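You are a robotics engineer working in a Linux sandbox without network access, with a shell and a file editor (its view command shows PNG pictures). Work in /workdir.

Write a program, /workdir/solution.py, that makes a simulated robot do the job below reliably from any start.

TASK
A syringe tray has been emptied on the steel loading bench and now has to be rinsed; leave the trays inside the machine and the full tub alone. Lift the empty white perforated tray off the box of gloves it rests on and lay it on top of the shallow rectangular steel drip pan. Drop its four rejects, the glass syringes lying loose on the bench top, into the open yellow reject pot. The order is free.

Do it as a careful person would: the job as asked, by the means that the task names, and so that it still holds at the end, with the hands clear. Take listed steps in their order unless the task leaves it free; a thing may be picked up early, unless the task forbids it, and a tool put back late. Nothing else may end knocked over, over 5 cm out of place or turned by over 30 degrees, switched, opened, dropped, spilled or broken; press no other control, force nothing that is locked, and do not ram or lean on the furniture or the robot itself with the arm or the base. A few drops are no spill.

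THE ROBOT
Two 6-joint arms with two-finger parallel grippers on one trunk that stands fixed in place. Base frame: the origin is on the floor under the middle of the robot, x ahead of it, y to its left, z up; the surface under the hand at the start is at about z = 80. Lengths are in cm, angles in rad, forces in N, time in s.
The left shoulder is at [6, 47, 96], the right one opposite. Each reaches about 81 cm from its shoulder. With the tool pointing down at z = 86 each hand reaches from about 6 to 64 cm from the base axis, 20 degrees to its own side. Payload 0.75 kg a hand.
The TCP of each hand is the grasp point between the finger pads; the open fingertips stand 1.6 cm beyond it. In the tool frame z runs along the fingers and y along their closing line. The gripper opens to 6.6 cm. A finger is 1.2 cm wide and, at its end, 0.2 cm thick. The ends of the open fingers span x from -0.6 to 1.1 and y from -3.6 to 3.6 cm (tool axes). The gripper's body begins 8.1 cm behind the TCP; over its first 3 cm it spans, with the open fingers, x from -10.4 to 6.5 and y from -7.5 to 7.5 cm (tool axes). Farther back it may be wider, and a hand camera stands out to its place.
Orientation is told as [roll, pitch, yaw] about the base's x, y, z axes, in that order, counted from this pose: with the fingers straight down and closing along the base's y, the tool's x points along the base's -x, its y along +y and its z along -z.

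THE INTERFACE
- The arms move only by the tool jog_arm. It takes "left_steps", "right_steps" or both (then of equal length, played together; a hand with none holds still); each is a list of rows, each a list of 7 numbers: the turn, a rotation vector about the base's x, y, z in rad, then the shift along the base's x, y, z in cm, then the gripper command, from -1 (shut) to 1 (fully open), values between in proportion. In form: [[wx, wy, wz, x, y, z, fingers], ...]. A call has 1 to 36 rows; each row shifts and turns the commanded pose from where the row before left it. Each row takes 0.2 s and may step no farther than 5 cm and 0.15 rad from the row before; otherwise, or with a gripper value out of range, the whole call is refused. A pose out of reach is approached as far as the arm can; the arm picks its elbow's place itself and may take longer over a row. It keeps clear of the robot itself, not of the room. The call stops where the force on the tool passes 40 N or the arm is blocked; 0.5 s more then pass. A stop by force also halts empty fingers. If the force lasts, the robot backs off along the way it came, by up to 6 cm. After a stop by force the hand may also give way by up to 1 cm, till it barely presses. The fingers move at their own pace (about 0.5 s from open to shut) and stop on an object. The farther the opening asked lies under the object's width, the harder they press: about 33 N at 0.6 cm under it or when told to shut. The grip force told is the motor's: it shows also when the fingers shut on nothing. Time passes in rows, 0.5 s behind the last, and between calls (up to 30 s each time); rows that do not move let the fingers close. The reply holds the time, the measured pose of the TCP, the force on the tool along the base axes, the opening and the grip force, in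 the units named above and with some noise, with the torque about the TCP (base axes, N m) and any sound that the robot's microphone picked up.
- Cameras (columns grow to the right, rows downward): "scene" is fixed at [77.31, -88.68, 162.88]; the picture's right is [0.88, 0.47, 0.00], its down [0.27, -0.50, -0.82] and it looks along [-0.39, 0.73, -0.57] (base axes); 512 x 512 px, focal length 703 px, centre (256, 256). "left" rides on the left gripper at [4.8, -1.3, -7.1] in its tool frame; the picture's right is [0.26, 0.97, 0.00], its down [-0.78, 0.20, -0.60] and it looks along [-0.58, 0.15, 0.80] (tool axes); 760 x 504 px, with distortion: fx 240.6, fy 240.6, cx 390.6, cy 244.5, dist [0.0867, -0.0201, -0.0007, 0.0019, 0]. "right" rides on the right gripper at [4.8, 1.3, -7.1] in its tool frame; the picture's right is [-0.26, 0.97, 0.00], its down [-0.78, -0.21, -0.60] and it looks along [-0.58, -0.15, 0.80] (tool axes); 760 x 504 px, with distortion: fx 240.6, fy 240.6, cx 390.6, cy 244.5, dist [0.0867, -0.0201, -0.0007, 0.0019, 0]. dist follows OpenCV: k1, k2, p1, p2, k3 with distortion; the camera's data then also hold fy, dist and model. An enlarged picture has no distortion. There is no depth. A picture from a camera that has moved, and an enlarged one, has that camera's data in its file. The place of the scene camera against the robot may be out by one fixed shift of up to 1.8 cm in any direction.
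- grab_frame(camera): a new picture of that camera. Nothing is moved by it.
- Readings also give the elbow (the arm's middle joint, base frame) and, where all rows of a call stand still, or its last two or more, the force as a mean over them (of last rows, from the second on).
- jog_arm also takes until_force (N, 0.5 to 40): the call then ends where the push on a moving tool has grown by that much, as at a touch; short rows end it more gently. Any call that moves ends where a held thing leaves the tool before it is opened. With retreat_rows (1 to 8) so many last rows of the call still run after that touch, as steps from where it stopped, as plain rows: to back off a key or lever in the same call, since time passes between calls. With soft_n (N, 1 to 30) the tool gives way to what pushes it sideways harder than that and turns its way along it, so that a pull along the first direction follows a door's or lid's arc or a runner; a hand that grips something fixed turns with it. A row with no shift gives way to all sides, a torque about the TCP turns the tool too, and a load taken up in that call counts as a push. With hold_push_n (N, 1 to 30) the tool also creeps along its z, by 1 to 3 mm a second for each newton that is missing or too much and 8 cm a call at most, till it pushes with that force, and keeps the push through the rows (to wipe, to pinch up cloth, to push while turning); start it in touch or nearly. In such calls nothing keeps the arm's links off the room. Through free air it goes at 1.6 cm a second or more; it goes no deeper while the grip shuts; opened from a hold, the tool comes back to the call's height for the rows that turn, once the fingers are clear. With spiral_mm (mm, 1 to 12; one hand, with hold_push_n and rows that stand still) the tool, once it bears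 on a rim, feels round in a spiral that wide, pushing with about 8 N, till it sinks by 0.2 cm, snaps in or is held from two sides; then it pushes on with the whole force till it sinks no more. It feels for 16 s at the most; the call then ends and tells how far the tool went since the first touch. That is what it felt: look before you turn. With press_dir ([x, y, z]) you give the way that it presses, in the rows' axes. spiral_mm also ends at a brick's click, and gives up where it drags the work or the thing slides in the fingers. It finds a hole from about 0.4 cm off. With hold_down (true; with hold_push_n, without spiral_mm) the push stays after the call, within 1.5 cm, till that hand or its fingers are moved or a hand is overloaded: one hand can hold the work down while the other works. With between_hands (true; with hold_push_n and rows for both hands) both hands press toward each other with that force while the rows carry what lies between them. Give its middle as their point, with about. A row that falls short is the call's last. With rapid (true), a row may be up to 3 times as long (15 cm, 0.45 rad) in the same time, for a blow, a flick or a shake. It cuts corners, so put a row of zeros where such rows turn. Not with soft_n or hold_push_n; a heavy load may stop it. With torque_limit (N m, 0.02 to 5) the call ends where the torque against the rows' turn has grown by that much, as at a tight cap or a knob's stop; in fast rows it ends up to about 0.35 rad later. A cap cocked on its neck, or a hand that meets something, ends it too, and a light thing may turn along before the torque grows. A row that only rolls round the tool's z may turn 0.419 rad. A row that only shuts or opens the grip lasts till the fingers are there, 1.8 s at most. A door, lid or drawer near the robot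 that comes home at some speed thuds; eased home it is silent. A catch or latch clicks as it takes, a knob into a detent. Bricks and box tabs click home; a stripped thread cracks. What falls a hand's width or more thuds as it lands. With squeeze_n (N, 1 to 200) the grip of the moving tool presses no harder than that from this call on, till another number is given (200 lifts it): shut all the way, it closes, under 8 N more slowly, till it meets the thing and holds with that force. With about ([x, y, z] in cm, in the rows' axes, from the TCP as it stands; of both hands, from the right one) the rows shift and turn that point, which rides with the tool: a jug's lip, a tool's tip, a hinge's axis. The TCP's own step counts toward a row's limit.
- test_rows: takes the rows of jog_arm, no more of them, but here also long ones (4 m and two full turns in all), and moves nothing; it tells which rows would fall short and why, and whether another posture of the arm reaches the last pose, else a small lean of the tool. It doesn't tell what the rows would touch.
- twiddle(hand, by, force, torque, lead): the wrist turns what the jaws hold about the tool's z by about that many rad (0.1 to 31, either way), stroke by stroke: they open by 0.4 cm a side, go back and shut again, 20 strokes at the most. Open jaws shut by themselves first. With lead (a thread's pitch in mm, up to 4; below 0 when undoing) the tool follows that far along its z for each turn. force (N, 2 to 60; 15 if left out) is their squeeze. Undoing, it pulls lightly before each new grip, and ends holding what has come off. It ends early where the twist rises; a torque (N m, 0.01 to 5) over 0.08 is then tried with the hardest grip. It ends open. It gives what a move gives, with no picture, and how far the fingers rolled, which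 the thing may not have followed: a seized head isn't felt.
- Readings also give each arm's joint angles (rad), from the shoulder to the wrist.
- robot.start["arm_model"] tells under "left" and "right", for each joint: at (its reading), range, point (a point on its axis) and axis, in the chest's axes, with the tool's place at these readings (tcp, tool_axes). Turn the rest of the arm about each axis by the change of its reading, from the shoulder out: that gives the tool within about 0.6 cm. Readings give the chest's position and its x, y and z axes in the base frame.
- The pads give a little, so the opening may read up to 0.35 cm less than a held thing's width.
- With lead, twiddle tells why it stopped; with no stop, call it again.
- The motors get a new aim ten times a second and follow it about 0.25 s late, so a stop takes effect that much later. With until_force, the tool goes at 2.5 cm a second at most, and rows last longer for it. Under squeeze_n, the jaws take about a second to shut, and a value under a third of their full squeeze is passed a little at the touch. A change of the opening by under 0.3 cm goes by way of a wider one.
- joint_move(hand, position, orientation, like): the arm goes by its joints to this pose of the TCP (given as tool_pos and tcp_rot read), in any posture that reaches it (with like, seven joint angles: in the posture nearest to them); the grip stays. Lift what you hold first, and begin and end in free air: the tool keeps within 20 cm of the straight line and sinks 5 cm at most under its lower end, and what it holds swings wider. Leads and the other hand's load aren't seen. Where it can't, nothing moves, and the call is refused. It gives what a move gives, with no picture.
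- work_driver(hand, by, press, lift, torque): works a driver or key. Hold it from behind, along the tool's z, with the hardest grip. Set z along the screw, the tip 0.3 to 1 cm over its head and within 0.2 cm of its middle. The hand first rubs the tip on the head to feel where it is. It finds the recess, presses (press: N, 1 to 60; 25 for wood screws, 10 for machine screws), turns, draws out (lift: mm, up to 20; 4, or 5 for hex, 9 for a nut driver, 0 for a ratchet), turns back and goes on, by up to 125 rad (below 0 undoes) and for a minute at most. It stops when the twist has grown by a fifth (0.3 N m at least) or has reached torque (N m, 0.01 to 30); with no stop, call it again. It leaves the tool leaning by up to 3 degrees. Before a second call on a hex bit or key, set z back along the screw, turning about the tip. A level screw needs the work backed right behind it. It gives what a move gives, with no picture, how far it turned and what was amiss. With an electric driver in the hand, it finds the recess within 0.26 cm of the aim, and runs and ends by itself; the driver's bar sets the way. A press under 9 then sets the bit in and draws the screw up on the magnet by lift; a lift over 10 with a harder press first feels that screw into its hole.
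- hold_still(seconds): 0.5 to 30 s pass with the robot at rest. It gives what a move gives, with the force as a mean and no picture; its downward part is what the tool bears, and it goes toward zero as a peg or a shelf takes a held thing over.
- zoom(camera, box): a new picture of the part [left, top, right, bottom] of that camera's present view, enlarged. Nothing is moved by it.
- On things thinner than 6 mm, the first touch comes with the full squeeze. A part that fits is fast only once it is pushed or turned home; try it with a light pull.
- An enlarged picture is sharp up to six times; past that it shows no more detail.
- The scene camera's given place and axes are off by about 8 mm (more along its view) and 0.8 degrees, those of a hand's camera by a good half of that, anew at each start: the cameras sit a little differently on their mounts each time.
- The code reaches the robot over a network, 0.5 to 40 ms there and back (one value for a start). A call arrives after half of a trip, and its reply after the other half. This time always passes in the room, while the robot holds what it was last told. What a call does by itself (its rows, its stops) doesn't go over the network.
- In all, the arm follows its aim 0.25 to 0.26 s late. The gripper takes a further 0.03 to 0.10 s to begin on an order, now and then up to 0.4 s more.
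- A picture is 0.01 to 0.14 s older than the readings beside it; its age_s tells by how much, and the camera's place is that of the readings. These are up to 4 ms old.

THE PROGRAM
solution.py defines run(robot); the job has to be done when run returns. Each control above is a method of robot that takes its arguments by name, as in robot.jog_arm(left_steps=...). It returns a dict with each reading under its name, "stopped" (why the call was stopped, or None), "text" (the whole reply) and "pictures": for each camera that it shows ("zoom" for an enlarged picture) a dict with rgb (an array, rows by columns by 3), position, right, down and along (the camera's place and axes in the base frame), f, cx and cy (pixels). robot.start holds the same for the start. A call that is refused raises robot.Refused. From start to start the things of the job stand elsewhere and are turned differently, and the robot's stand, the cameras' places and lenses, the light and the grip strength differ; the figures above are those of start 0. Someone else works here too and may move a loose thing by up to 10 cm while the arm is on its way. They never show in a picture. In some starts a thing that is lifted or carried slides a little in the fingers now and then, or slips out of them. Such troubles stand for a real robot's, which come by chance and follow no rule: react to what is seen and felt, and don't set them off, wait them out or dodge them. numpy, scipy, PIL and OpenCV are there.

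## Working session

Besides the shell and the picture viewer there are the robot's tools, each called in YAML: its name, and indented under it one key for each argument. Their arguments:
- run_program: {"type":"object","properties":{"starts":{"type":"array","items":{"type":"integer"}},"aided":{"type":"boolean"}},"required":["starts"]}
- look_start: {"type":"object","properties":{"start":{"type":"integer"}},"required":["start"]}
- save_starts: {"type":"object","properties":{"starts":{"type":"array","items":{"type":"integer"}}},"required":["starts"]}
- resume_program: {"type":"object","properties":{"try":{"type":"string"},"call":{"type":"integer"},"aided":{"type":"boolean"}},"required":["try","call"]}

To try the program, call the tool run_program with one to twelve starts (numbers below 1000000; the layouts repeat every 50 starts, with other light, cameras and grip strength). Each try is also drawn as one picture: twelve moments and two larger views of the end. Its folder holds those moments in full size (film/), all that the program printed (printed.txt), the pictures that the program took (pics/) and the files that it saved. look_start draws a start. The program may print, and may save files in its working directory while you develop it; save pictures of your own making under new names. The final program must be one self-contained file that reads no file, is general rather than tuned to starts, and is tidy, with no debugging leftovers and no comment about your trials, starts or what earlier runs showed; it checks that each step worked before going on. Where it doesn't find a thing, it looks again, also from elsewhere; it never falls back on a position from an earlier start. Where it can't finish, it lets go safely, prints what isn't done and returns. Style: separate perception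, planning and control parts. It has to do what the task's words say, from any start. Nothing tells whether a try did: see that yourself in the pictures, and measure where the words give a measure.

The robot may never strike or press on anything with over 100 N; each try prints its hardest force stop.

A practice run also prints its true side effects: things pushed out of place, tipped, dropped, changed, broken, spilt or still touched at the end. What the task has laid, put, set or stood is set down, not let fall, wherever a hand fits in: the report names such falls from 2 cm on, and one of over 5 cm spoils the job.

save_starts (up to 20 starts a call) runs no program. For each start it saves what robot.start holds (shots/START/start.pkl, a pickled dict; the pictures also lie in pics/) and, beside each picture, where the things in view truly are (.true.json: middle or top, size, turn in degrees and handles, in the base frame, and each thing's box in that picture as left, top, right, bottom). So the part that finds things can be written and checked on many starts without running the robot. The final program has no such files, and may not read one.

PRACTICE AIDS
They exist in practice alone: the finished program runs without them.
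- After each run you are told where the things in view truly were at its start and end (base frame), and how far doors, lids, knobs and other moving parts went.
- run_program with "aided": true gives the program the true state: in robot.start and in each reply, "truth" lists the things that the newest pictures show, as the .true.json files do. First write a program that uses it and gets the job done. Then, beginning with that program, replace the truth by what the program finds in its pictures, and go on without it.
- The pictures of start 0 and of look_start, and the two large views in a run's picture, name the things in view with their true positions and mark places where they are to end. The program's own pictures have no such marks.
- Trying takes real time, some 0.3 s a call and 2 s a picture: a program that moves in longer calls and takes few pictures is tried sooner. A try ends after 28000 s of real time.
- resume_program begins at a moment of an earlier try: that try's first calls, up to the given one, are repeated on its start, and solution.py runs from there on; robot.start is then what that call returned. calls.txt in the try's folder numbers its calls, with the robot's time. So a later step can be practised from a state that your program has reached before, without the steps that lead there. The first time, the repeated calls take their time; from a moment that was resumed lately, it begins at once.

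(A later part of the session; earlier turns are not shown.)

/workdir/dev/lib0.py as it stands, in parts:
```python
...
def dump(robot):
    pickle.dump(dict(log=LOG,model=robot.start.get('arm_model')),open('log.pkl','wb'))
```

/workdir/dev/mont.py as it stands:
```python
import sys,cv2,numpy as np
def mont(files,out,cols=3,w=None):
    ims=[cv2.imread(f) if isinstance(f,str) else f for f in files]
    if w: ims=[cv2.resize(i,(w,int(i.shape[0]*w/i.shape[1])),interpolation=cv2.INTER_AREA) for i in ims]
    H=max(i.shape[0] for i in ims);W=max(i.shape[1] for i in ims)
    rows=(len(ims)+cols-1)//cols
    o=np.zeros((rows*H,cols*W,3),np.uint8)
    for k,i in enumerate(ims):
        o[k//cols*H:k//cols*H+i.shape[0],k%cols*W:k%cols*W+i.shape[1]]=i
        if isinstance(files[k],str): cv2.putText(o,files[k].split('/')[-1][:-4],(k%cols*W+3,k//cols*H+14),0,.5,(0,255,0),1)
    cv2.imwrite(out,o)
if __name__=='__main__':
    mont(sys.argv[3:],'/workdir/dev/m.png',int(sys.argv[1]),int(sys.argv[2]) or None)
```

```bash
cd /workdir/runs/005_start2; cut -c1-200 printed.txt | head -24; ls pics | grep png; python3 /workdir/dev/mont.py 3 0 $(ls pics/*_left.png | tail -10) $(ls pics/*zoom.png | head -1)
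```

```text
park right t 2.6 p [ 25.21 -34.79 112.43] p-c [0.21 0.21 0.43] rot-c [ 0.5 -0.  -0.1] F [8.  8.1 7. ] T [ 0.07 -0.34 -0.02] w 6.6 gf 0.1 q [ 0.56  -0.414  0.     1.765  0.007  1.785  0.562]
zero right t 3.5 p [ 25.2  -34.8  112.42] p-c [0.2  0.2  0.42] rot-c [ 0.5 -0.  -0.1] F [8.  6.  6.5] T [ 0.08 -0.29 -0.03] w 6.6 gf 0.0 q [ 0.559 -0.414  0.     1.766  0.007  1.785  0.562]
zero right t 4.5 p [ 25.19 -34.82 112.4 ] p-c [0.19 0.18 0.4 ] rot-c [ 0.4  0.1 -0.1] F [8.  6.9 6.6] T [ 0.05 -0.27 -0.05] w 6.6 gf 0.1 q [ 0.559 -0.414  0.     1.766  0.007  1.785  0.562]
zero right t 5.4 p [ 25.18 -34.83 112.4 ] p-c [0.18 0.17 0.4 ] rot-c [ 0.4  0.1 -0.1] F [6.8 6.  4.9] T [ 0.04 -0.27 -0.05] w 6.6 gf 0.1 q [ 0.559 -0.414  0.     1.768  0.007  1.785  0.562]
y+.2 right t 6.3 p [ 25.15 -34.8  112.35] p-c [ 0.15 -0.    0.35] rot-c [ 0.4  0.1 -0.1] F [6.8 3.5 2.7] T [ 0.07 -0.28  0.  ] w 6.6 gf 0.1 q [ 0.56  -0.415  0.     1.768  0.009  1.787  0.564]
y+.2 right t 7.2 p [ 25.08 -34.67 112.36] p-c [ 0.08 -0.07  0.36] rot-c [ 0.4  0.1 -0.1] F [ 4.8  0.7 -0.3] T [ 0.02 -0.19 -0.01] w 6.6 gf 0.1 q [ 0.567 -0.415  0.     1.768  0.009  1.787  0.571]
y+.2 right t 8.2 p [ 24.96 -34.53 112.38] p-c [-0.04 -0.13  0.38] rot-c [ 0.5  0.1 -0.1] F [ 2.5 -1.  -2.1] T [ 0.03 -0.18  0.03] w 6.6 gf 0.1 q [ 0.576 -0.415  0.     1.768  0.009  1.787  0.578]
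y+.2 right t 9.1 p [ 24.88 -34.38 112.39] p-c [-0.12 -0.18  0.39] rot-c [ 0.5  0.1 -0.1] F [-1.4 -2.8 -6.3] T [-0.02 -0.03  0.01] w 6.6 gf 0.0 q [ 0.583 -0.415  0.     1.766  0.009  1.787  0.585]
y+.2 right t 10.0 p [ 24.75 -34.21 112.44] p-c [-0.25 -0.21  0.44] rot-c [ 0.5 -0.  -0.1] F [-2.5 -3.6 -3.5] T [-0.18  0.24  0.03] w 6.6 gf 0.0 q [ 0.592 -0.415  0.     1.766  0.009  1.787  0.595]
y+.2 right t 11.0 p [ 24.7  -34.1  112.44] p-c [-0.3  -0.3   0.44] rot-c [ 0.5 -0.  -0.1] F [-4.  -4.8 -5.9] T [-0.18  0.25  0.  ] w 6.6 gf 0.0 q [ 0.597 -0.415  0.     1.766  0.009  1.787  0.599]
z+.2 right t 11.9 p [ 24.79 -34.07 112.68] p-c [-0.21 -0.27  0.48] rot-c [ 0.7 -0.3 -0.1] F [ -7.4  -6.4 -10.2] T [ 0.14 -0.26  0.  ] w 6.6 gf 0.1 q [ 0.597 -0.415  0.     1.758  0.009  1.789  0.6  ]
z+.2 right t 12.8 p [ 24.72 -34.05 112.84] p-c [-0.28 -0.25  0.44] rot-c [ 0.8 -0.3 -0.1] F [ -7.3  -5.1 -10.3] T [ 0.15 -0.29  0.01] w 6.6 gf 0.1 q [ 0.599 -0.415  0.     1.752  0.009  1.792  0.602]
z+.2 right t 13.8 p [ 24.77 -34.01 113.01] p-c [-0.23 -0.21  0.41] rot-c [ 0.8 -0.4 -0.1] F [ -6.9  -5.4 -10.3] T [ 0.17 -0.28  0.01] w 6.6 gf 0.0 q [ 0.599 -0.412  0.     1.744  0.009  1.798  0.602]
z+.2 right t 14.7 p [ 24.75 -34.04 113.18] p-c [-0.25 -0.24  0.38] rot-c [ 0.8 -0.3 -0.1] F [ -7.7  -4.6 -10.8] T [ 0.14 -0.27 -0.04] w 6.6 gf 0.0 q [ 0.599 -0.412  0.     1.738  0.009  1.805  0.602]
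z+.2 right t 15.6 p [ 24.73 -34.04 113.41] p-c [-0.27 -0.24  0.41] rot-c [ 0.7 -0.3 -0.1] F [ -7.   -4.3 -10.9] T [ 0.17 -0.31 -0.02] w 6.6 gf 0.1 q [ 0.599 -0.41   0.     1.728  0.009  1.813  0.602]
z+.2 right t 16.6 p [ 24.8  -33.99 113.6 ] p-c [-0.2  -0.19  0.4 ] rot-c [ 0.8 -0.3 -0.1] F [ -7.   -4.6 -10.1] T [ 0.17 -0.23 -0.06] w 6.6 gf 0.0 q [ 0.599 -0.407  0.     1.719  0.009  1.817  0.602]
z-.2 right t 17.5 p [ 24.8  -34.   113.61] p-c [-0.2  -0.2   0.61] rot-c [ 0.8 -0.3 -0.1] F [-3.2 -1.6 -1.8] T [-0.15  0.2  -0.03] w 6.6 gf 0.1 q [ 0.599 -0.407  0.     1.717  0.009  1.819  0.602]
z-.2 right t 18.4 p [ 24.87 -33.94 113.57] p-c [-0.13 -0.14  0.77] rot-c [ 0.9 -0.5 -0.1] F [3.2 0.9 7.9] T [-0.16  0.25  0.  ] w 6.6 gf 0.0 q [ 0.599 -0.407  0.     1.719  0.009  1.813  0.602]
z-.2 right t 19.3 p [ 24.87 -33.95 113.38] p-c [-0.13 -0.15  0.78] rot-c [ 0.8 -0.4 -0.1] F [2.  3.  8.4] T [-0.2   0.28 -0.03] w 6.6 gf 0.1 q [ 0.599 -0.407  0.     1.726  0.009  1.808  0.602]
z-.2 right t 20.3 p [ 24.93 -33.92 113.15] p-c [-0.07 -0.12  0.75] rot-c [ 0.8 -0.4 -0.1] F [3.6 2.6 8.2] T [-0.2   0.28  0.03] w 6.6 gf 0.0 q [ 0.599 -0.407  0.     1.735  0.009  1.801  0.602]
z-.2 right t 21.2 p [ 24.93 -33.94 112.96] p-c [-0.07 -0.14  0.76] rot-c [ 0.7 -0.3 -0.1] F [3.8 4.2 8.7] T [-0.22  0.29 -0.03] w 6.6 gf 0.0 q [ 0.597 -0.405  0.     1.74   0.009  1.796  0.6  ]
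z-.2 right t 22.1 p [ 24.98 -33.92 112.64] p-c [-0.02 -0.12  0.64] rot-c [ 0.7 -0.2 -0.1] F [3.9 5.6 8. ] T [-0.24  0.23 -0.04] w 6.6 gf 0.0 q [ 0.597 -0.407  0.     1.751  0.009  1.787  0.599]
 left t 28.2 p [ 45.72  22.81 105.63] p-c [-0.28 -0.19  0.13] rot-c [ 1.1  0.1 -0.1] F [-21.   12.3 -11.5] T [-0.3  -0.24 -0.02] w 6.58 gf 0.0 q [ 0.553  0.394  0.     1.035 -0.016  1.724  0.548]
 left t 29.8 p [ 40.01  22.92 100.57] p-c [ 0.01 -0.08 -0.93] rot-c [ 2.   1.2 -0. ] F [ 17.2 -10.8   5.1] T [ 0.18  0.33 -0.04] w 6.58 gf 0.0 q [ 0.625  0.229  0.     1.452 -0.016  1.497  0.623]
000_left.png
000_right.png
000_scene.png
030_left.png
032_left.png
034_left.png
035_zoom.png
038_left.png
040_left.png
042_left.png
045_left.png
046_zoom.png
048_left.png
049_zoom.png
051_left.png
052_zoom.png
055_left.png
056_zoom.png
```

View /workdir/dev/m.png

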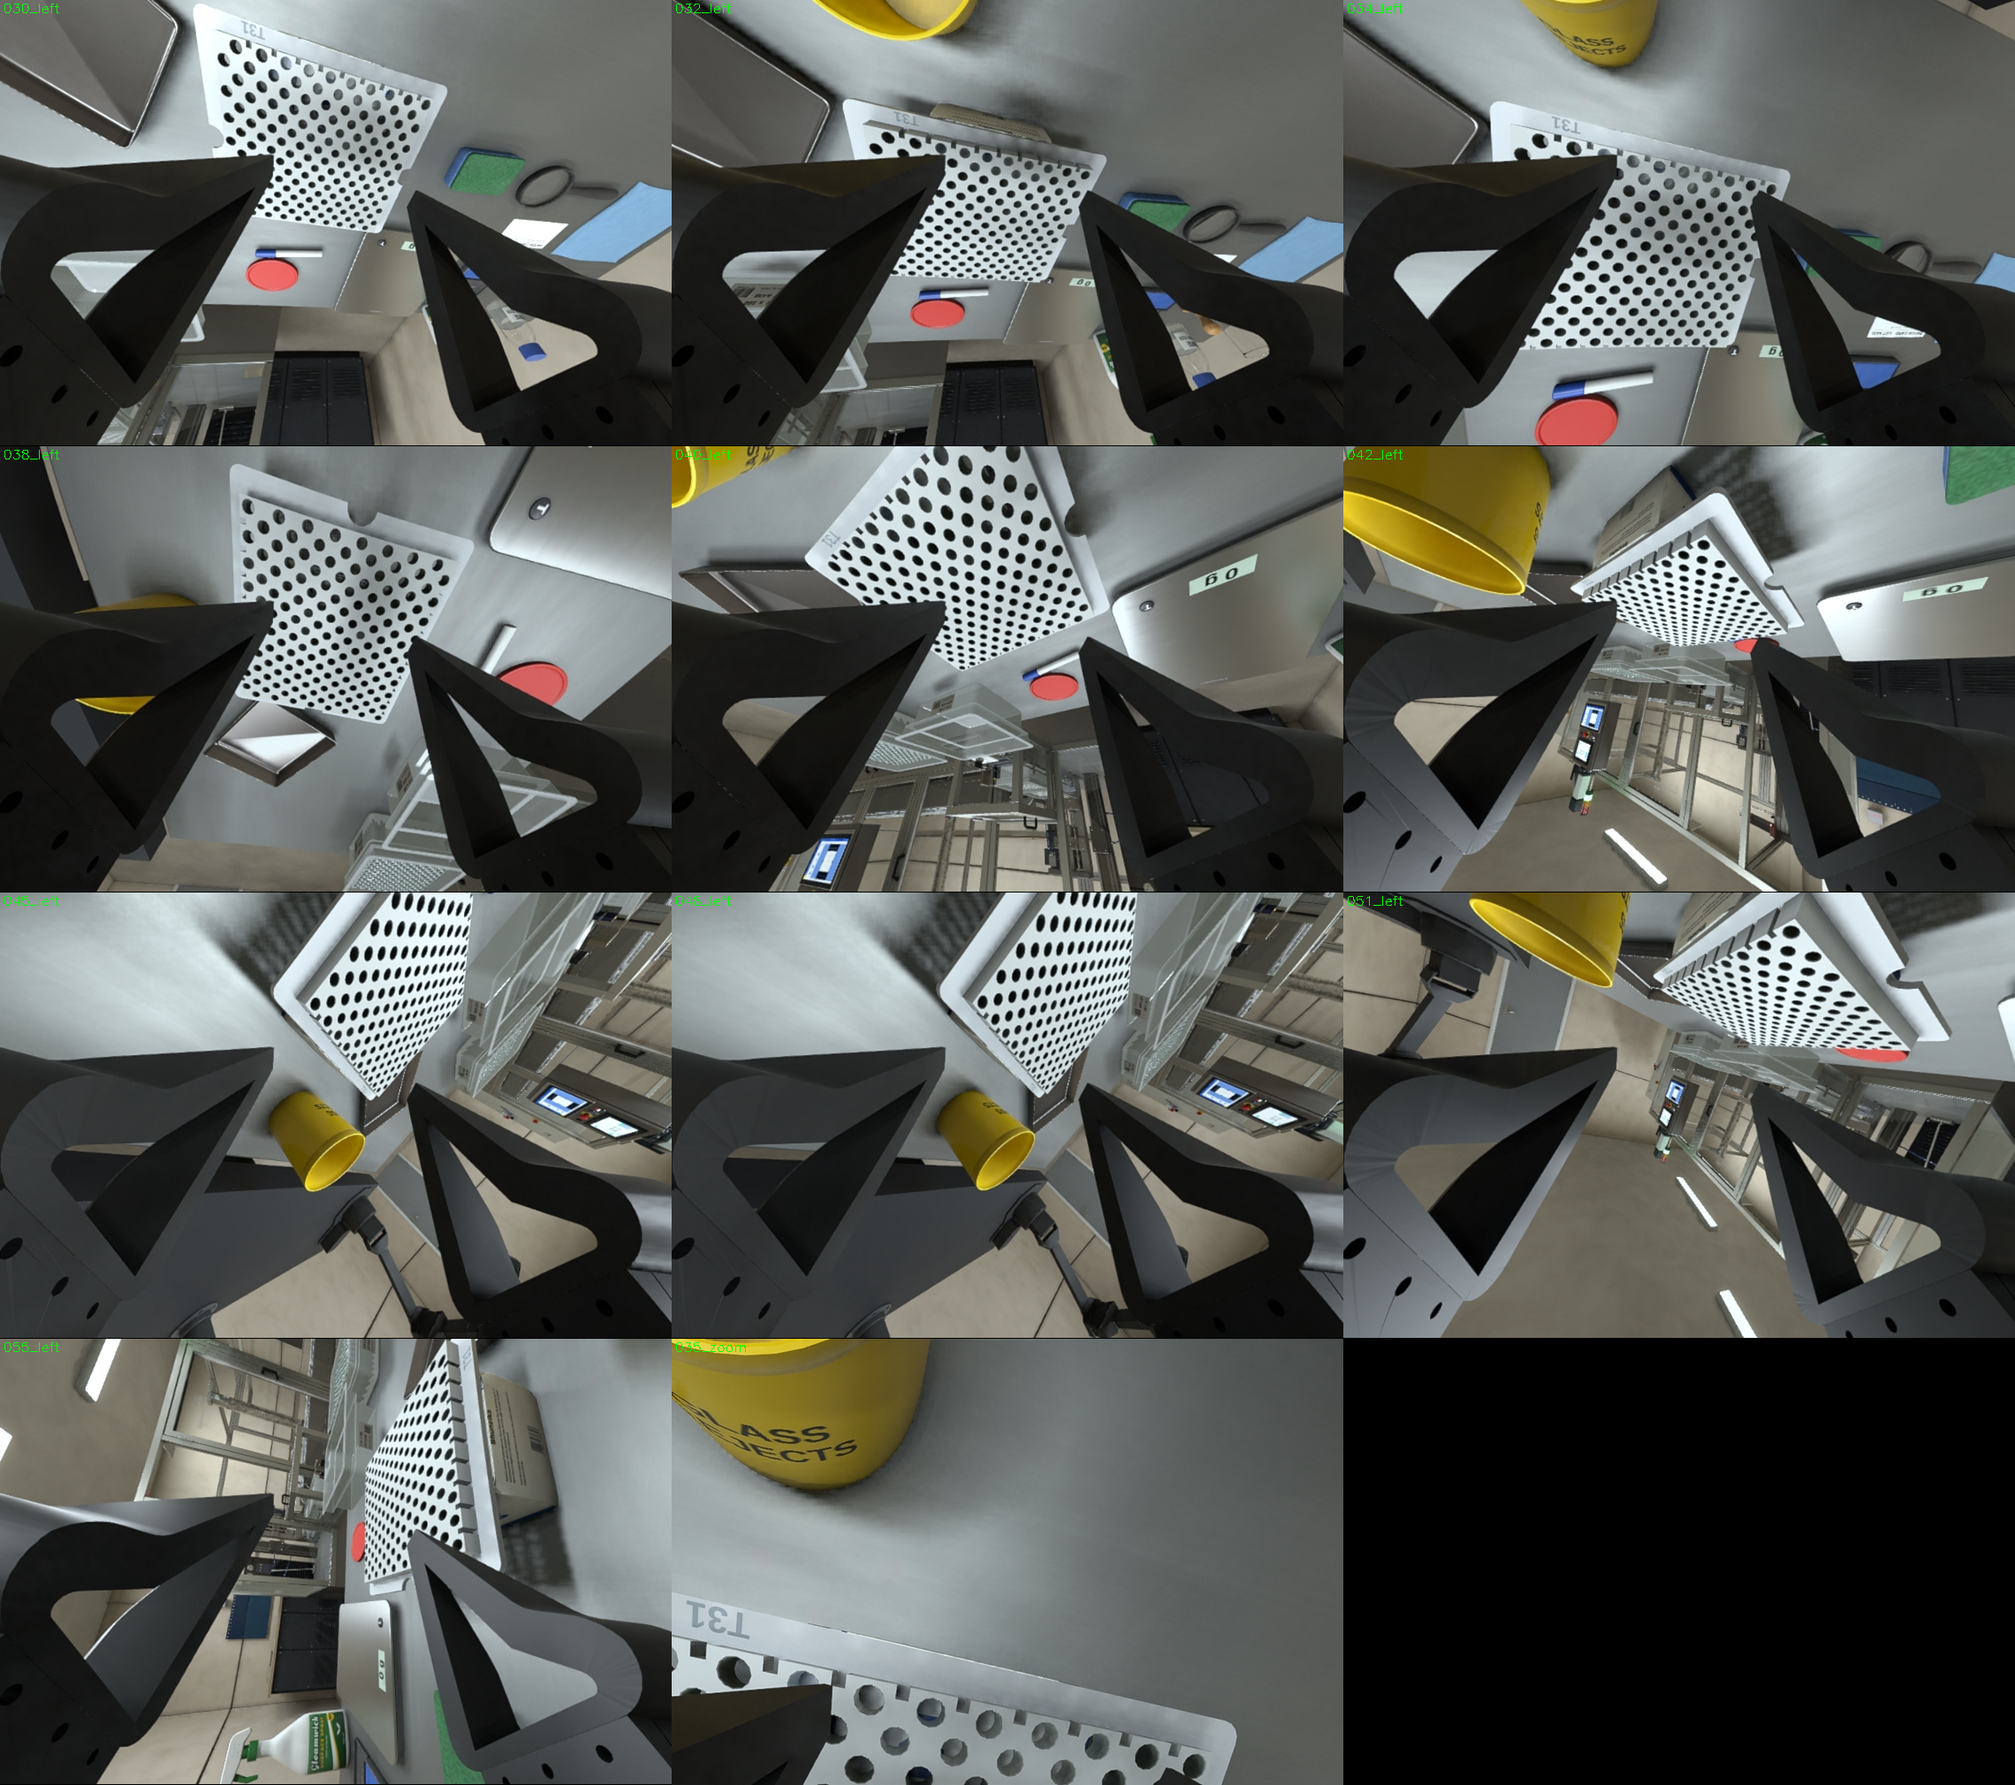

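```bash
cd /workdir/runs/005_start2; python3 /workdir/dev/mont.py 2 0 $(ls pics/*zoom.png | tail -4)
```

```text
(no output)
```

View /workdir/dev/m.png

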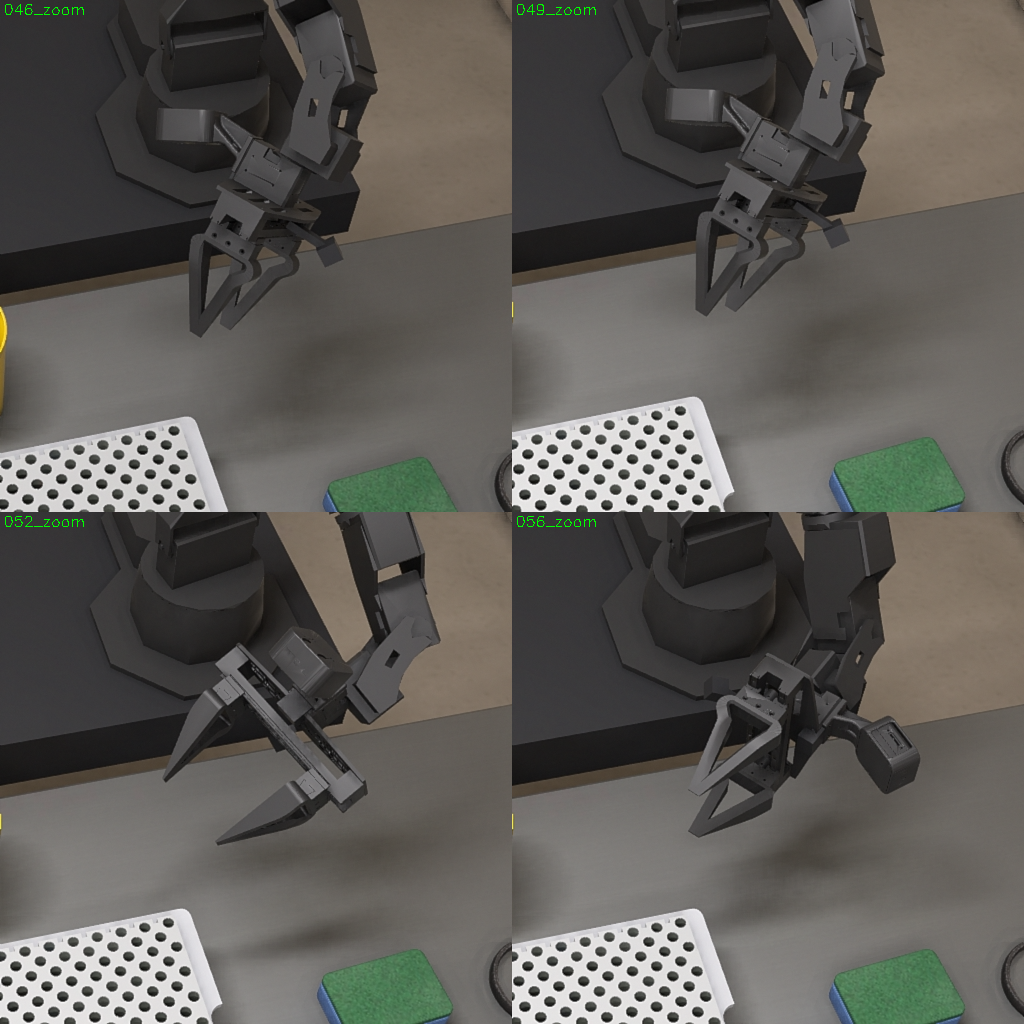

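```bash
cd /workdir; cat > dev/cam.py <<'E'
import numpy as np,cv2,json,pickle
from scipy.spatial.transform import Rotation as Rot
np.set_printoptions(precision=3,suppress=True,linewidth=170)
class Cam:
    def __init__(s,p):
        s.rgb=p.get('rgb');s.t=np.array(p['position'],float)
        R=np.array([p['right'],p['down'],p['along']],float).T
        u,_,vt=np.linalg.svd(R);s.R=u@vt
        s.K=np.array([[p['f'],0,p['cx']],[0,p.get('fy',p['f']),p['cy']],[0,0,1.]])
        s.d=np.array(p.get('dist',[0,0,0,0,0]),float)
    def proj(s,X):
        X=np.asarray(X,float);c=(X-s.t)@s.R
        x=c[...,0]/c[...,2];y=c[...,1]/c[...,2];r=x*x+y*y
        k1,k2,p1,p2,k3=s.d
        g=1+k1*r+k2*r*r
        return np.stack([s.K[0,0]*(x*g+2*p1*x*y+p2*(r+2*x*x))+s.K[0,2],s.K[1,1]*(y*g+p1*(r+2*y*y)+2*p2*x*y)+s.K[1,2]],-1)
    def norm(s,uv):
        return cv2.undistortPointsIter(np.asarray(uv,float).reshape(-1,1,2),s.K,s.d,None,None,(3,50,1e-9)).reshape(-1,2)
    def ray(s,uv):
        n=s.norm(uv);return np.c_[n,np.ones(len(n))]@s.R.T
    def hit(s,uv,z):
        r=s.ray(uv);return s.t+r*((z-s.t[2])/r[:,2:3])
    def ortho(s,x0,x1,y0,y1,z,k):
        X,Y=np.meshgrid(np.arange(x0,x1,1/k),np.arange(y1,y0,-1/k))
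        u=s.proj(np.stack([X,Y,np.full_like(X,z)],-1)).astype(np.float32)
        return cv2.remap(s.rgb,u[...,0],u[...,1],cv2.INTER_CUBIC)
def load(f):
    p=json.load(open(f[:-4]+'.json'));p['rgb']=cv2.imread(f)[...,::-1].copy();return Cam(p)
E
cd dev; python3 -c "
from cam import *
from mont import mont
ims=[]
for f in ['../runs/004_start0/pics/001_zoom.png','../runs/005_start2/pics/030_left.png','../runs/005_start2/pics/038_left.png','../runs/005_start2/pics/000_scene.png']:
    c=load(f);o=c.ortho(37,67,8,38,88.5,25)[...,::-1].copy()
    cv2.rectangle(o,(int(4.4*25),75),(int(25.6*25),675),(0,0,255),1);ims.append(o)
mont(ims,'m.png',2)
"
```

```text
(no output)
```

View /workdir/dev/m.png

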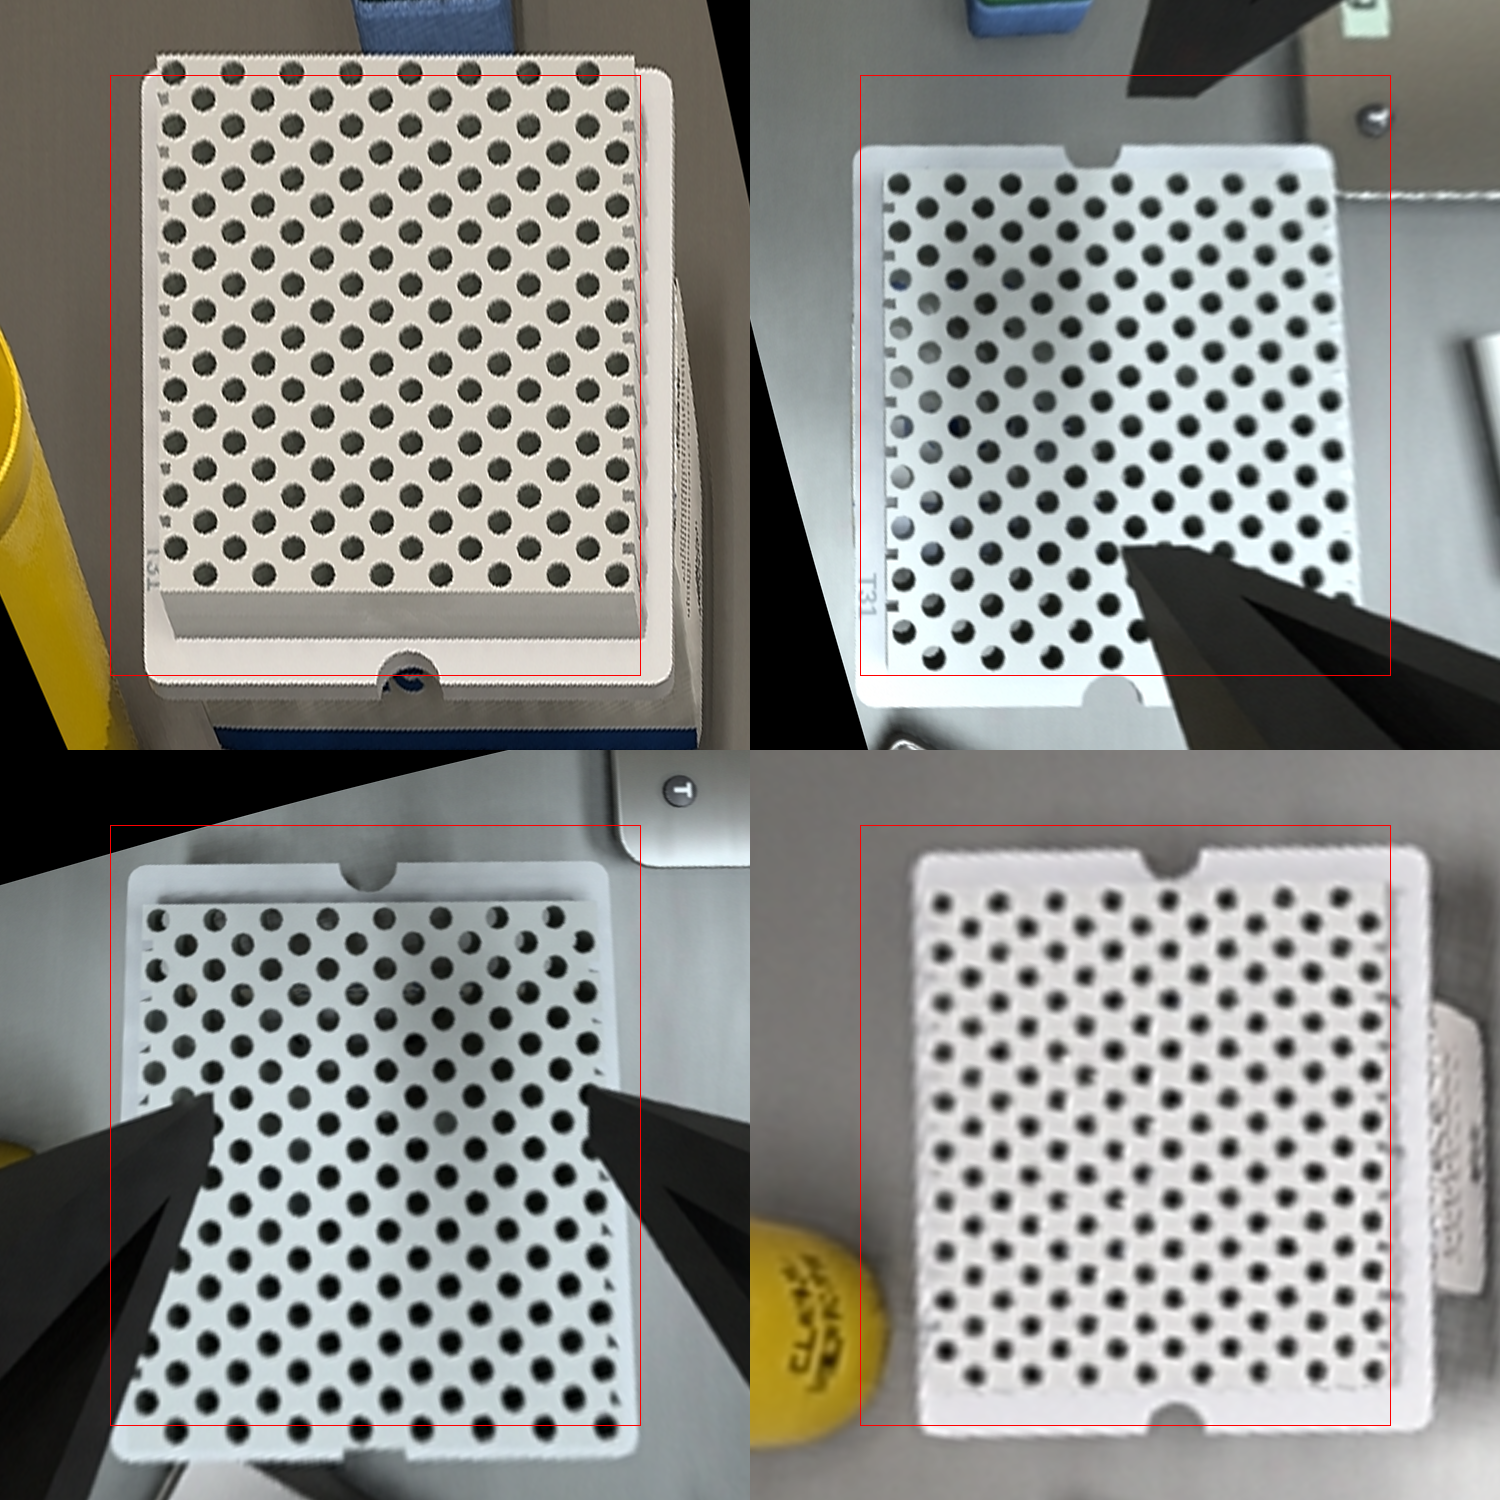

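```bash
cd /workdir/dev; cat > lat.py <<'E'
from cam import *
from scipy.spatial import cKDTree
from scipy.optimize import least_squares
def holes(rgb):
    g=cv2.GaussianBlur(cv2.cvtColor(rgb,cv2.COLOR_RGB2GRAY),(0,0),.6).astype(np.float32)
    bg=cv2.morphologyEx(g,cv2.MORPH_CLOSE,cv2.getStructuringElement(cv2.MORPH_ELLIPSE,(31,31)))
    m=((g<.62*bg)&(bg>90)).astype(np.uint8)
    n,lab,st,ce=cv2.connectedComponentsWithStats(m,connectivity=4)
    out=[]
    for i in range(1,n):
        x,y,w,h,a=st[i]
        if a<4 or a>900: continue
        yy,xx=np.nonzero(lab[y:y+h,x:x+w]==i)
        C=np.cov(xx,yy)+np.eye(2)/12
        if a/(4*np.pi*np.sqrt(np.linalg.det(C)))<.9: continue
        out.append([*ce[i],a])
    return np.array(out).reshape(-1,3)
def grow(P,N,yaw):
    # P: metric points, N: normalised image points
    c,s=np.cos(yaw),np.sin(yaw)
    A=np.array([[c,-s],[s,c]])@np.diag([1.15,1.03])
    T=cKDTree(P);best=None
    nb=np.array([[1,1],[1,-1],[-1,1],[-1,-1],[2,0],[-2,0],[0,2],[0,-2]])
    for k in range(len(P)):
        d,j=T.query(P[k]+nb@A.T)
        if (d<.4).sum()<8: continue
        I=np.vstack([[0,0],nb]).astype(float);J=np.r_[k,j]
        for it in range(12):
            H,_=cv2.findHomography(P[J],I)
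            Q=cv2.perspectiveTransform(P[None],H)[0]
            u=np.round((Q[:,0]+Q[:,1])/2);v=np.round((Q[:,0]-Q[:,1])/2);G=np.c_[u+v,u-v]
            ok=(np.linalg.norm(Q-G,axis=1)<.25)&(cKDTree(I).query(G)[0]<3.1)
            I=G[ok];J=np.nonzero(ok)[0]
        return I,J
E
python3 -c "
from lat import *
L=pickle.load(open('../runs/005_start2/log.pkl','rb'))['log']
cams=[Cam(l['pic']) for l in L]+[load('../runs/004_start0/pics/001_zoom.png')]
D=[]
for c in cams:
    h=holes(c.rgb);P=c.hit(h[:,:2],88.5)[:,:2];k=(np.abs(P-[52,23])<17).all(1)
    h=h[k];P=P[k]
    r=grow(P,None,0)
    if r is None: print('none',len(P));continue
    I,J=r;print(len(J),I.min(0),I.max(0))
    D.append((c,I,h[J,:2]))
pickle.dump(D,open('D.pkl','wb'))
"
```

```text
139 [-2. -3.] [13. 16.]
132 [-2. -9.] [13. 10.]
125 [-2. -8.] [13. 10.]
151 [ -2. -17.] [13.  2.]
142 [ -2. -15.] [13.  4.]
none 75
115 [ -8. -14.] [7. 2.]
109 [ -8. -14.] [7. 2.]
none 80
81 [-2. -3.] [10. 16.]
160 [ -2. -17.] [13.  2.]
```

```bash
cd /workdir/dev; cat > t1.py <<'E'
from lat import *
from mont import mont
D=pickle.load(open('D.pkl','rb'))
D=[D[i] for i in (0,1,3,4,8)]
Z=[(c,I-I.min(0)-[7.5,9.5],c.norm(u)) for c,I,u in D]
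def res(x):
    out=[]
    for k,(c,I,n) in enumerate(Z):
        X=np.c_[I*[x[0],1.03]+[52,23],np.full(len(I),88.5)]
        p=x[1+6*k:7+6*k];R=Rot.from_rotvec(p[:3]).as_matrix()@c.R
        q=(X-c.t-p[3:])@R
        out.append(((q[:,:2]/q[:,2:]-n)*c.K[0,0]).ravel())
    return np.concatenate(out)
s=least_squares(res,np.r_[1.15,np.zeros(6*len(Z))],loss='soft_l1',f_scale=.3)
print(s.x[0],np.std(s.fun))
ims=[]
for k,(c,I,n) in enumerate(Z):
    p=s.x[1+6*k:7+6*k];print(np.degrees(p[:3]),p[3:], I[np.lexsort((I[:,0],I[:,1]))][:2])
    c.R=Rot.from_rotvec(p[:3]).as_matrix()@c.R;c.t=c.t+p[3:]
    if k in(0,2,4,1):
        o=c.ortho(39,65,10,36,86.9,30)[...,::-1].copy()
        cv2.rectangle(o,(int(2.4*30),30),(int(23.6*30),750),(0,0,255),1);ims.append(o)
mont(ims,'m.png',2)
E
python3 t1.py
```

```text
1.182603835901116 0.15576778577598568
[ 4.347 -0.41  -0.222] [-0.164 -0.302  0.597] [[-6.5 -9.5]
 [-4.5 -9.5]]
[ 4.29  -0.541 -1.183] [-0.145 -0.078  0.535] [[ 7.5 -9.5]
 [ 6.5 -8.5]]
[ 4.868 -0.057 -0.445] [ 0.16  -0.196  1.066] [[-6.5 -9.5]
 [-4.5 -9.5]]
[ 4.72   0.745 -1.507] [-0.032  0.178  0.69 ] [[-6.5 -9.5]
 [-4.5 -9.5]]
[-1.002  0.065  0.182] [-0.342 -0.82   2.078] [[-6.5 -9.5]
 [-4.5 -9.5]]
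```

View /workdir/dev/m.png

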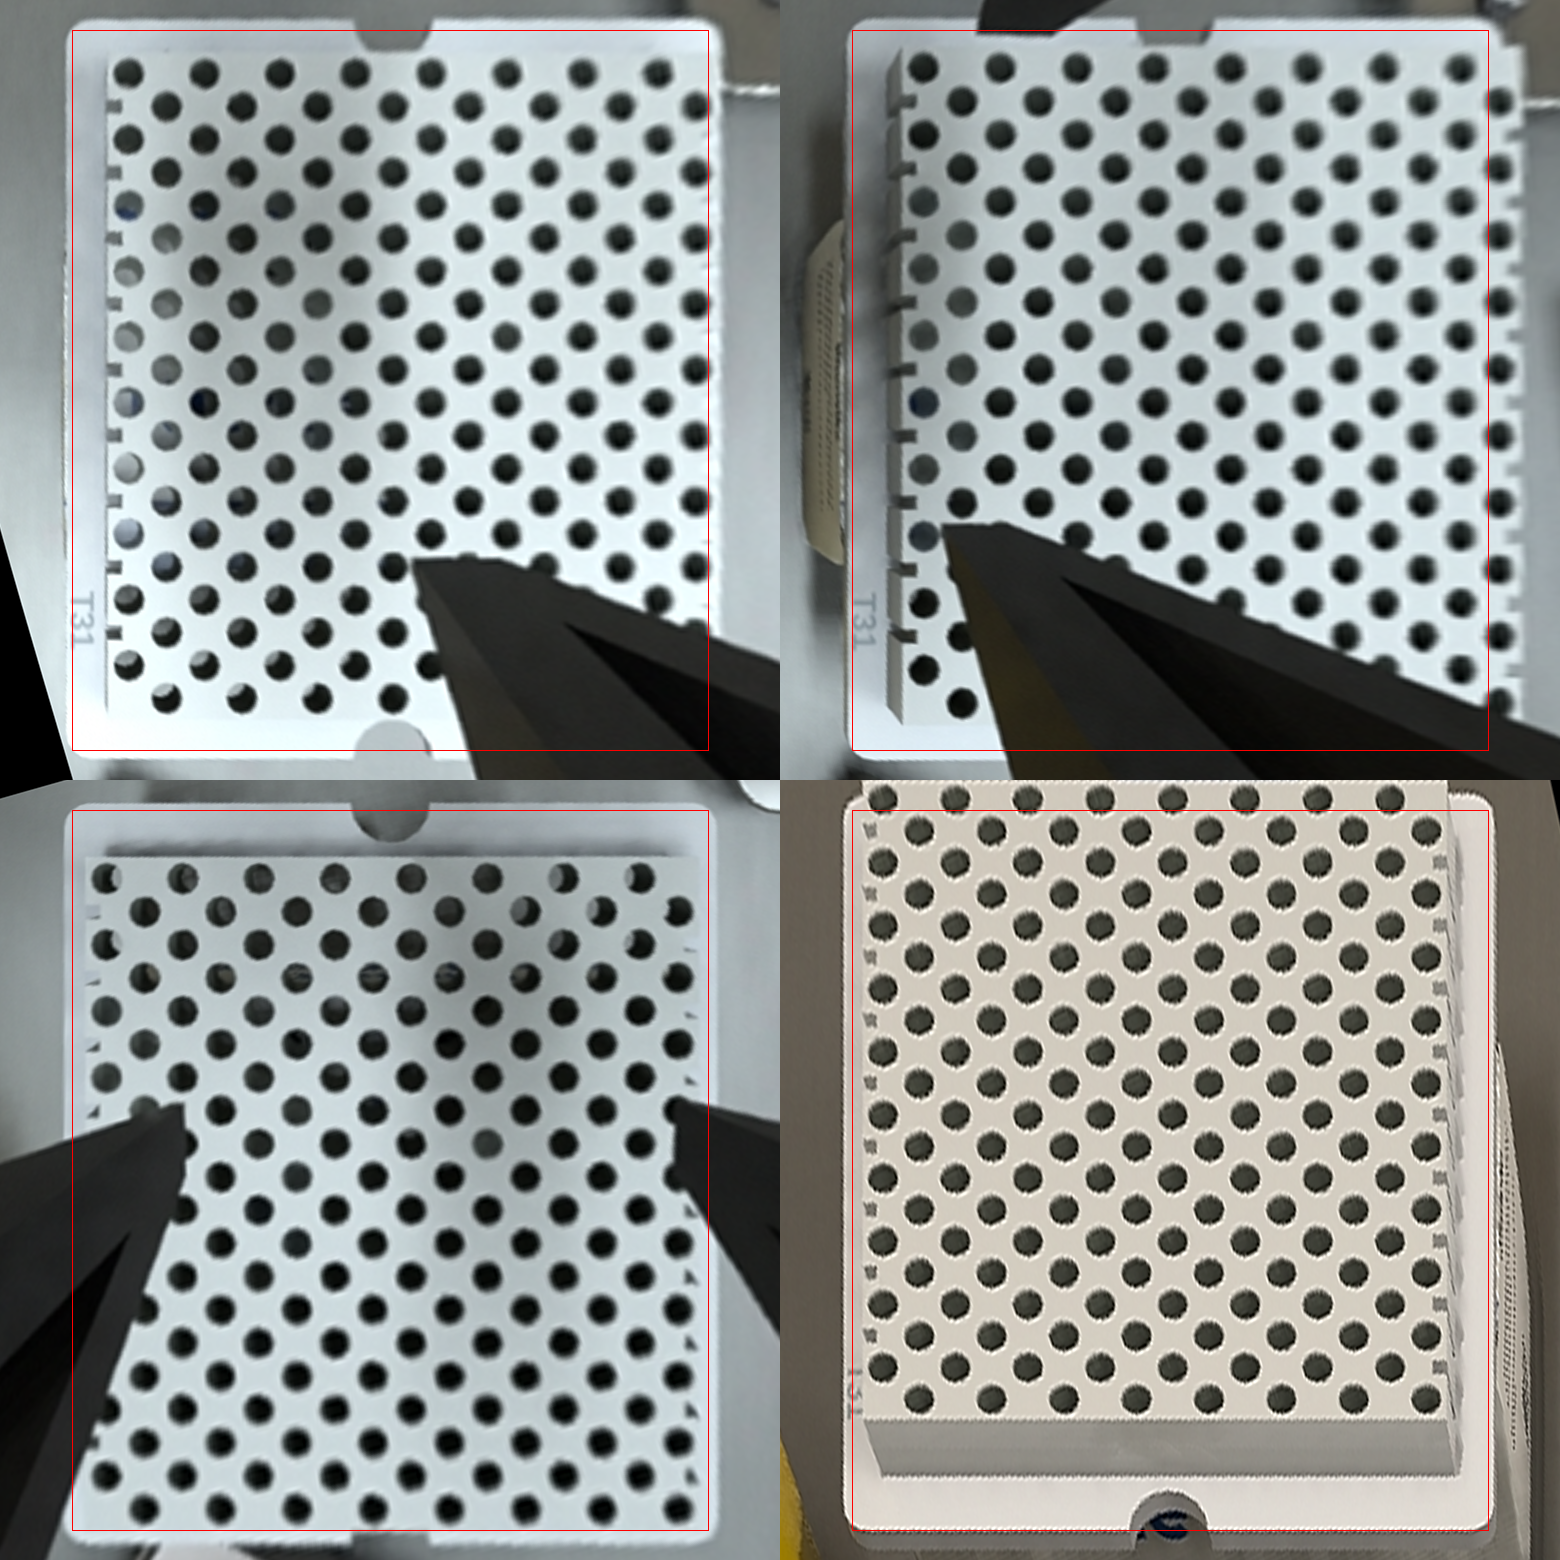

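```bash
cd /workdir/dev; cat >> t1.py <<'E'
# edge positions against assumed height
def prof(c,z,axis,at,rng):
    t=np.arange(*rng,.01);o=[]
    for a in at:
        X=np.c_[52+t,np.full_like(t,23+a),np.full_like(t,z)] if axis==0 else np.c_[np.full_like(t,52+a),23+t,np.full_like(t,z)]
        u=c.proj(X).astype(np.float32);g=cv2.remap(c.rgb.mean(2).astype(np.float32),u[None,:,0],u[None,:,1],cv2.INTER_CUBIC)[0]
        o.append(g)
    g=cv2.GaussianBlur(np.mean(o,0)[None],(0,0),4)[0];d=np.gradient(g)
    pk=[(round(t[i],2),round(float(d[i]),1)) for i in range(1,len(t)-1) if abs(d[i])>.4 and abs(d[i])>=abs(d[i-1]) and abs(d[i])>abs(d[i+1])]
    return pk
for k,(c,I,n) in enumerate(Z):
    print('cam',k,c.t-[52,23,88.5])
    for z in(87.,88.5):
        print(z,'x-',prof(c,z,0,[-7.7,-5.65,5.65,7.7] ,(-12,-9)),'x+',prof(c,z,0,[-7.7,-5.65,5.65,7.7],(9,12)))
        print(z,'y-',prof(c,z,1,[-6,-5,-4],(-14,-10)),'y+',prof(c,z,1,[-6,-5,-4],(10,14)))
E
python3 t1.py | tail -25 | sed 's/np.float64//g'
```

```text
cam 0 [-11.194  -1.932  24.707]
87.0 x- [((-10.8), 3.6), ((-10.66), -1.2), ((-10.54), 0.9), ((-10.35), -1.3), ((-10.19), 1.0), ((-10.02), -1.0), ((-9.87), 0.9), ((-9.56), -1.5), ((-9.42), 2.6), ((-9.08), -0.7)] x+ [((9.08), 0.9), ((9.37), 1.5), ((9.78), -3.7), ((10.5), 3.6), ((10.93), -2.6)]
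87.0 y- [((-13.85), 0.7), ((-13.61), 0.4), ((-12.25), 4.4), ((-10.74), -4.2), ((-10.08), 1.3)] y+ [((10.09), -4.2), ((10.91), 4.3), ((11.22), -0.7), ((12.31), -4.2)]
88.5 x- [((-11.96), 3.4), ((-10.82), 3.3), ((-10.68), -0.7), ((-10.56), 0.4), ((-10.2), -0.6), ((-9.63), -4.8), ((-9.35), -4.9), ((-9.1), 5.8)] x+ [((9.32), 3.8), ((9.66), -3.1)]
88.5 y- [((-13.91), 1.0), ((-13.67), 0.8), ((-13.46), 0.7), ((-13.22), 0.5), ((-11.65), 4.2), ((-10.44), -0.5), ((-10.11), -2.8)] y+ [((10.2), 2.3), ((10.5), -0.5), ((11.24), 0.5), ((11.49), -4.4)]
cam 1 [-16.745  -1.718  19.635]
87.0 x- [((-11.92), -1.2), ((-11.36), 1.0), ((-10.79), 5.0), ((-10.63), -1.1), ((-10.51), 0.7), ((-10.31), -1.0), ((-10.15), 0.5), ((-9.98), -1.1), ((-9.84), 0.6), ((-9.4), -1.3), ((-9.06), 2.0)] x+ [((10.49), -3.1), ((11.15), 3.2), ((11.58), -2.3)]
87.0 y- [((-12.28), 1.7), ((-10.62), -1.5), ((-10.51), -1.4), ((-10.31), -0.8)] y+ [((10.25), -2.1), ((11.12), 1.8), ((11.77), -7.8), ((12.03), 0.4), ((13.59), 0.4), ((13.72), 0.4), ((13.84), 0.5)]
88.5 x- [((-11.22), 4.4), ((-11.06), -0.9), ((-10.93), 0.5), ((-10.56), -0.6), ((-10.02), -3.7), ((-9.78), -1.0), ((-9.55), 2.3), ((-9.34), -3.1), ((-9.08), 4.6)] x+ [((9.05), -0.5), ((9.33), 2.1), ((9.63), -0.9)]
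88.5 y- [((-12.73), -1.0), ((-12.63), -1.1), ((-12.5), -1.1)] y+ [((10.21), 2.0), ((10.8), -5.6), ((11.09), 0.5), ((11.37), -2.7)]
cam 2 [-0.87  10.434 21.506]
87.0 x- [((-10.84), 1.3), ((-10.14), 0.9), ((-9.86), -3.4), ((-9.55), -0.9), ((-9.24), 2.0), ((-9.08), 2.5)] x+ [((9.79), -2.6), ((10.01), 2.4), ((10.85), -2.5)]
87.0 y- [((-13.47), 0.4), ((-13.14), -1.4), ((-12.66), -1.0), ((-12.34), 4.2), ((-11.99), -0.4), ((-11.59), -1.4), ((-11.48), -1.5), ((-10.82), 1.5), ((-10.47), -1.7)] y+ [((10.08), 2.2), ((10.46), -6.0), ((10.66), 0.9), ((10.85), 1.6), ((11.04), 1.5), ((12.24), -6.5), ((13.83), 0.4)]
88.5 x- [((-10.18), 1.6), ((-9.52), 0.5), ((-9.33), -4.3), ((-9.11), 1.9)] x+ [((9.33), 4.2), ((10.09), -2.6)]
88.5 y- [((-11.49), -1.3), ((-11.13), -0.5), ((-10.85), 4.0), ((-10.53), -0.5), ((-10.12), -1.9)] y+ [((10.06), -0.4), ((10.22), 3.7), ((10.45), -6.7), ((10.81), 1.8), ((10.98), 1.6), ((12.12), -7.3), ((12.99), 0.4), ((13.96), -0.6)]
cam 3 [-8.572 11.998 19.79 ]
87.0 x- [((-10.81), 2.8), ((-10.67), -1.1), ((-10.53), 0.8), ((-10.34), -0.7), ((-10.22), 0.4), ((-10.05), -0.9), ((-9.89), 0.9), ((-9.59), 0.7), ((-9.26), -3.6), ((-9.09), 2.2)] x+ [((9.29), 4.9), ((10.91), -2.1)]
87.0 y- [((-12.86), 1.7), ((-12.61), -1.9), ((-12.35), 4.6), ((-11.98), -2.5), ((-10.99), 3.5), ((-10.7), -3.6), ((-10.28), -0.5), ((-10.07), 2.6)] y+ [((10.08), 4.0), ((10.36), -6.6), ((10.63), -1.9), ((10.84), 1.4), ((12.19), -6.3), ((13.71), -2.9)]
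88.5 x- [((-10.65), 2.7), ((-9.93), -0.8), ((-9.81), 1.0), ((-9.5), -6.6), ((-9.35), 1.9), ((-9.25), -0.9), ((-9.08), 7.6)] x+ [((9.28), 3.9), ((9.57), -2.3)]
88.5 y- [((-10.66), 4.4), ((-10.12), -2.2)] y+ [((10.24), 3.5), ((10.48), -7.1), ((10.89), 2.2), ((11.01), -2.5), ((11.12), 1.0), ((12.24), -6.0), ((12.43), 0.7), ((12.55), -2.2)]
cam 4 [  24.968 -112.5     76.458]
87.0 x- [((-10.98), -1.2), ((-10.85), 12.1), ((-10.72), -2.4), ((-10.38), 1.0), ((-10.31), -0.4), ((-10.23), 1.4), ((-10.14), -1.5), ((-9.93), -6.3), ((-9.75), 3.7), ((-9.63), -0.7), ((-9.37), -0.5), ((-9.12), 5.0)] x+ [((9.05), 5.1), ((9.23), -4.4), ((9.42), 1.7), ((9.52), -1.9), ((9.78), 3.6), ((10.68), 1.3), ((10.81), -11.1), ((10.94), 3.1), ((11.15), -1.4), ((11.25), -1.2), ((11.35), 1.9), ((11.73), -4.5), ((11.83), 2.8), ((11.93), 0.7)]
87.0 y- [((-13.94), 4.7), ((-13.82), -1.1), ((-12.77), 1.6), ((-12.3), -1.4), ((-12.14), 10.7), ((-11.97), -2.1), ((-10.5), 1.3), ((-10.35), -7.9), ((-10.18), 1.4)] y+ [((10.49), 3.0), ((10.67), -4.5), ((10.84), 2.0), ((11.06), -2.1), ((11.26), 1.0), ((11.43), 1.6), ((11.63), 2.0), ((11.8), -4.4), ((11.96), 1.4), ((12.47), 1.6), ((12.7), 2.3), ((12.9), -8.6), ((13.1), 1.4)]
88.5 x- [((-10.28), -1.5), ((-10.16), 13.0), ((-10.04), -1.8), ((-9.58), 0.8), ((-9.34), -6.5), ((-9.21), 0.8), ((-9.08), 5.7)] x+ [((9.09), -3.5), ((9.23), -0.7), ((9.35), 8.1), ((9.47), -0.6), ((9.55), 1.2), ((9.63), -1.6), ((9.71), 1.5), ((9.81), -2.6), ((10.08), 3.9), ((10.95), 1.0), ((11.07), -9.8), ((11.18), 2.5), ((11.26), -1.1), ((11.34), 0.6), ((11.42), -1.5), ((11.49), 0.6), ((11.56), -0.7), ((11.63), 1.5), ((11.71), -0.6), ((11.84), -0.7), ((11.94), -0.6)]
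88.5 y- [((-13.93), -2.0), ((-12.45), 1.5), ((-12.3), -9.0), ((-12.15), 1.6), ((-10.59), -1.0), ((-10.44), 5.5), ((-10.21), -2.0), ((-10.08), -3.1)] y+ [((10.05), -0.8), ((10.27), 3.6), ((10.49), -8.2), ((10.69), 1.3)]
```

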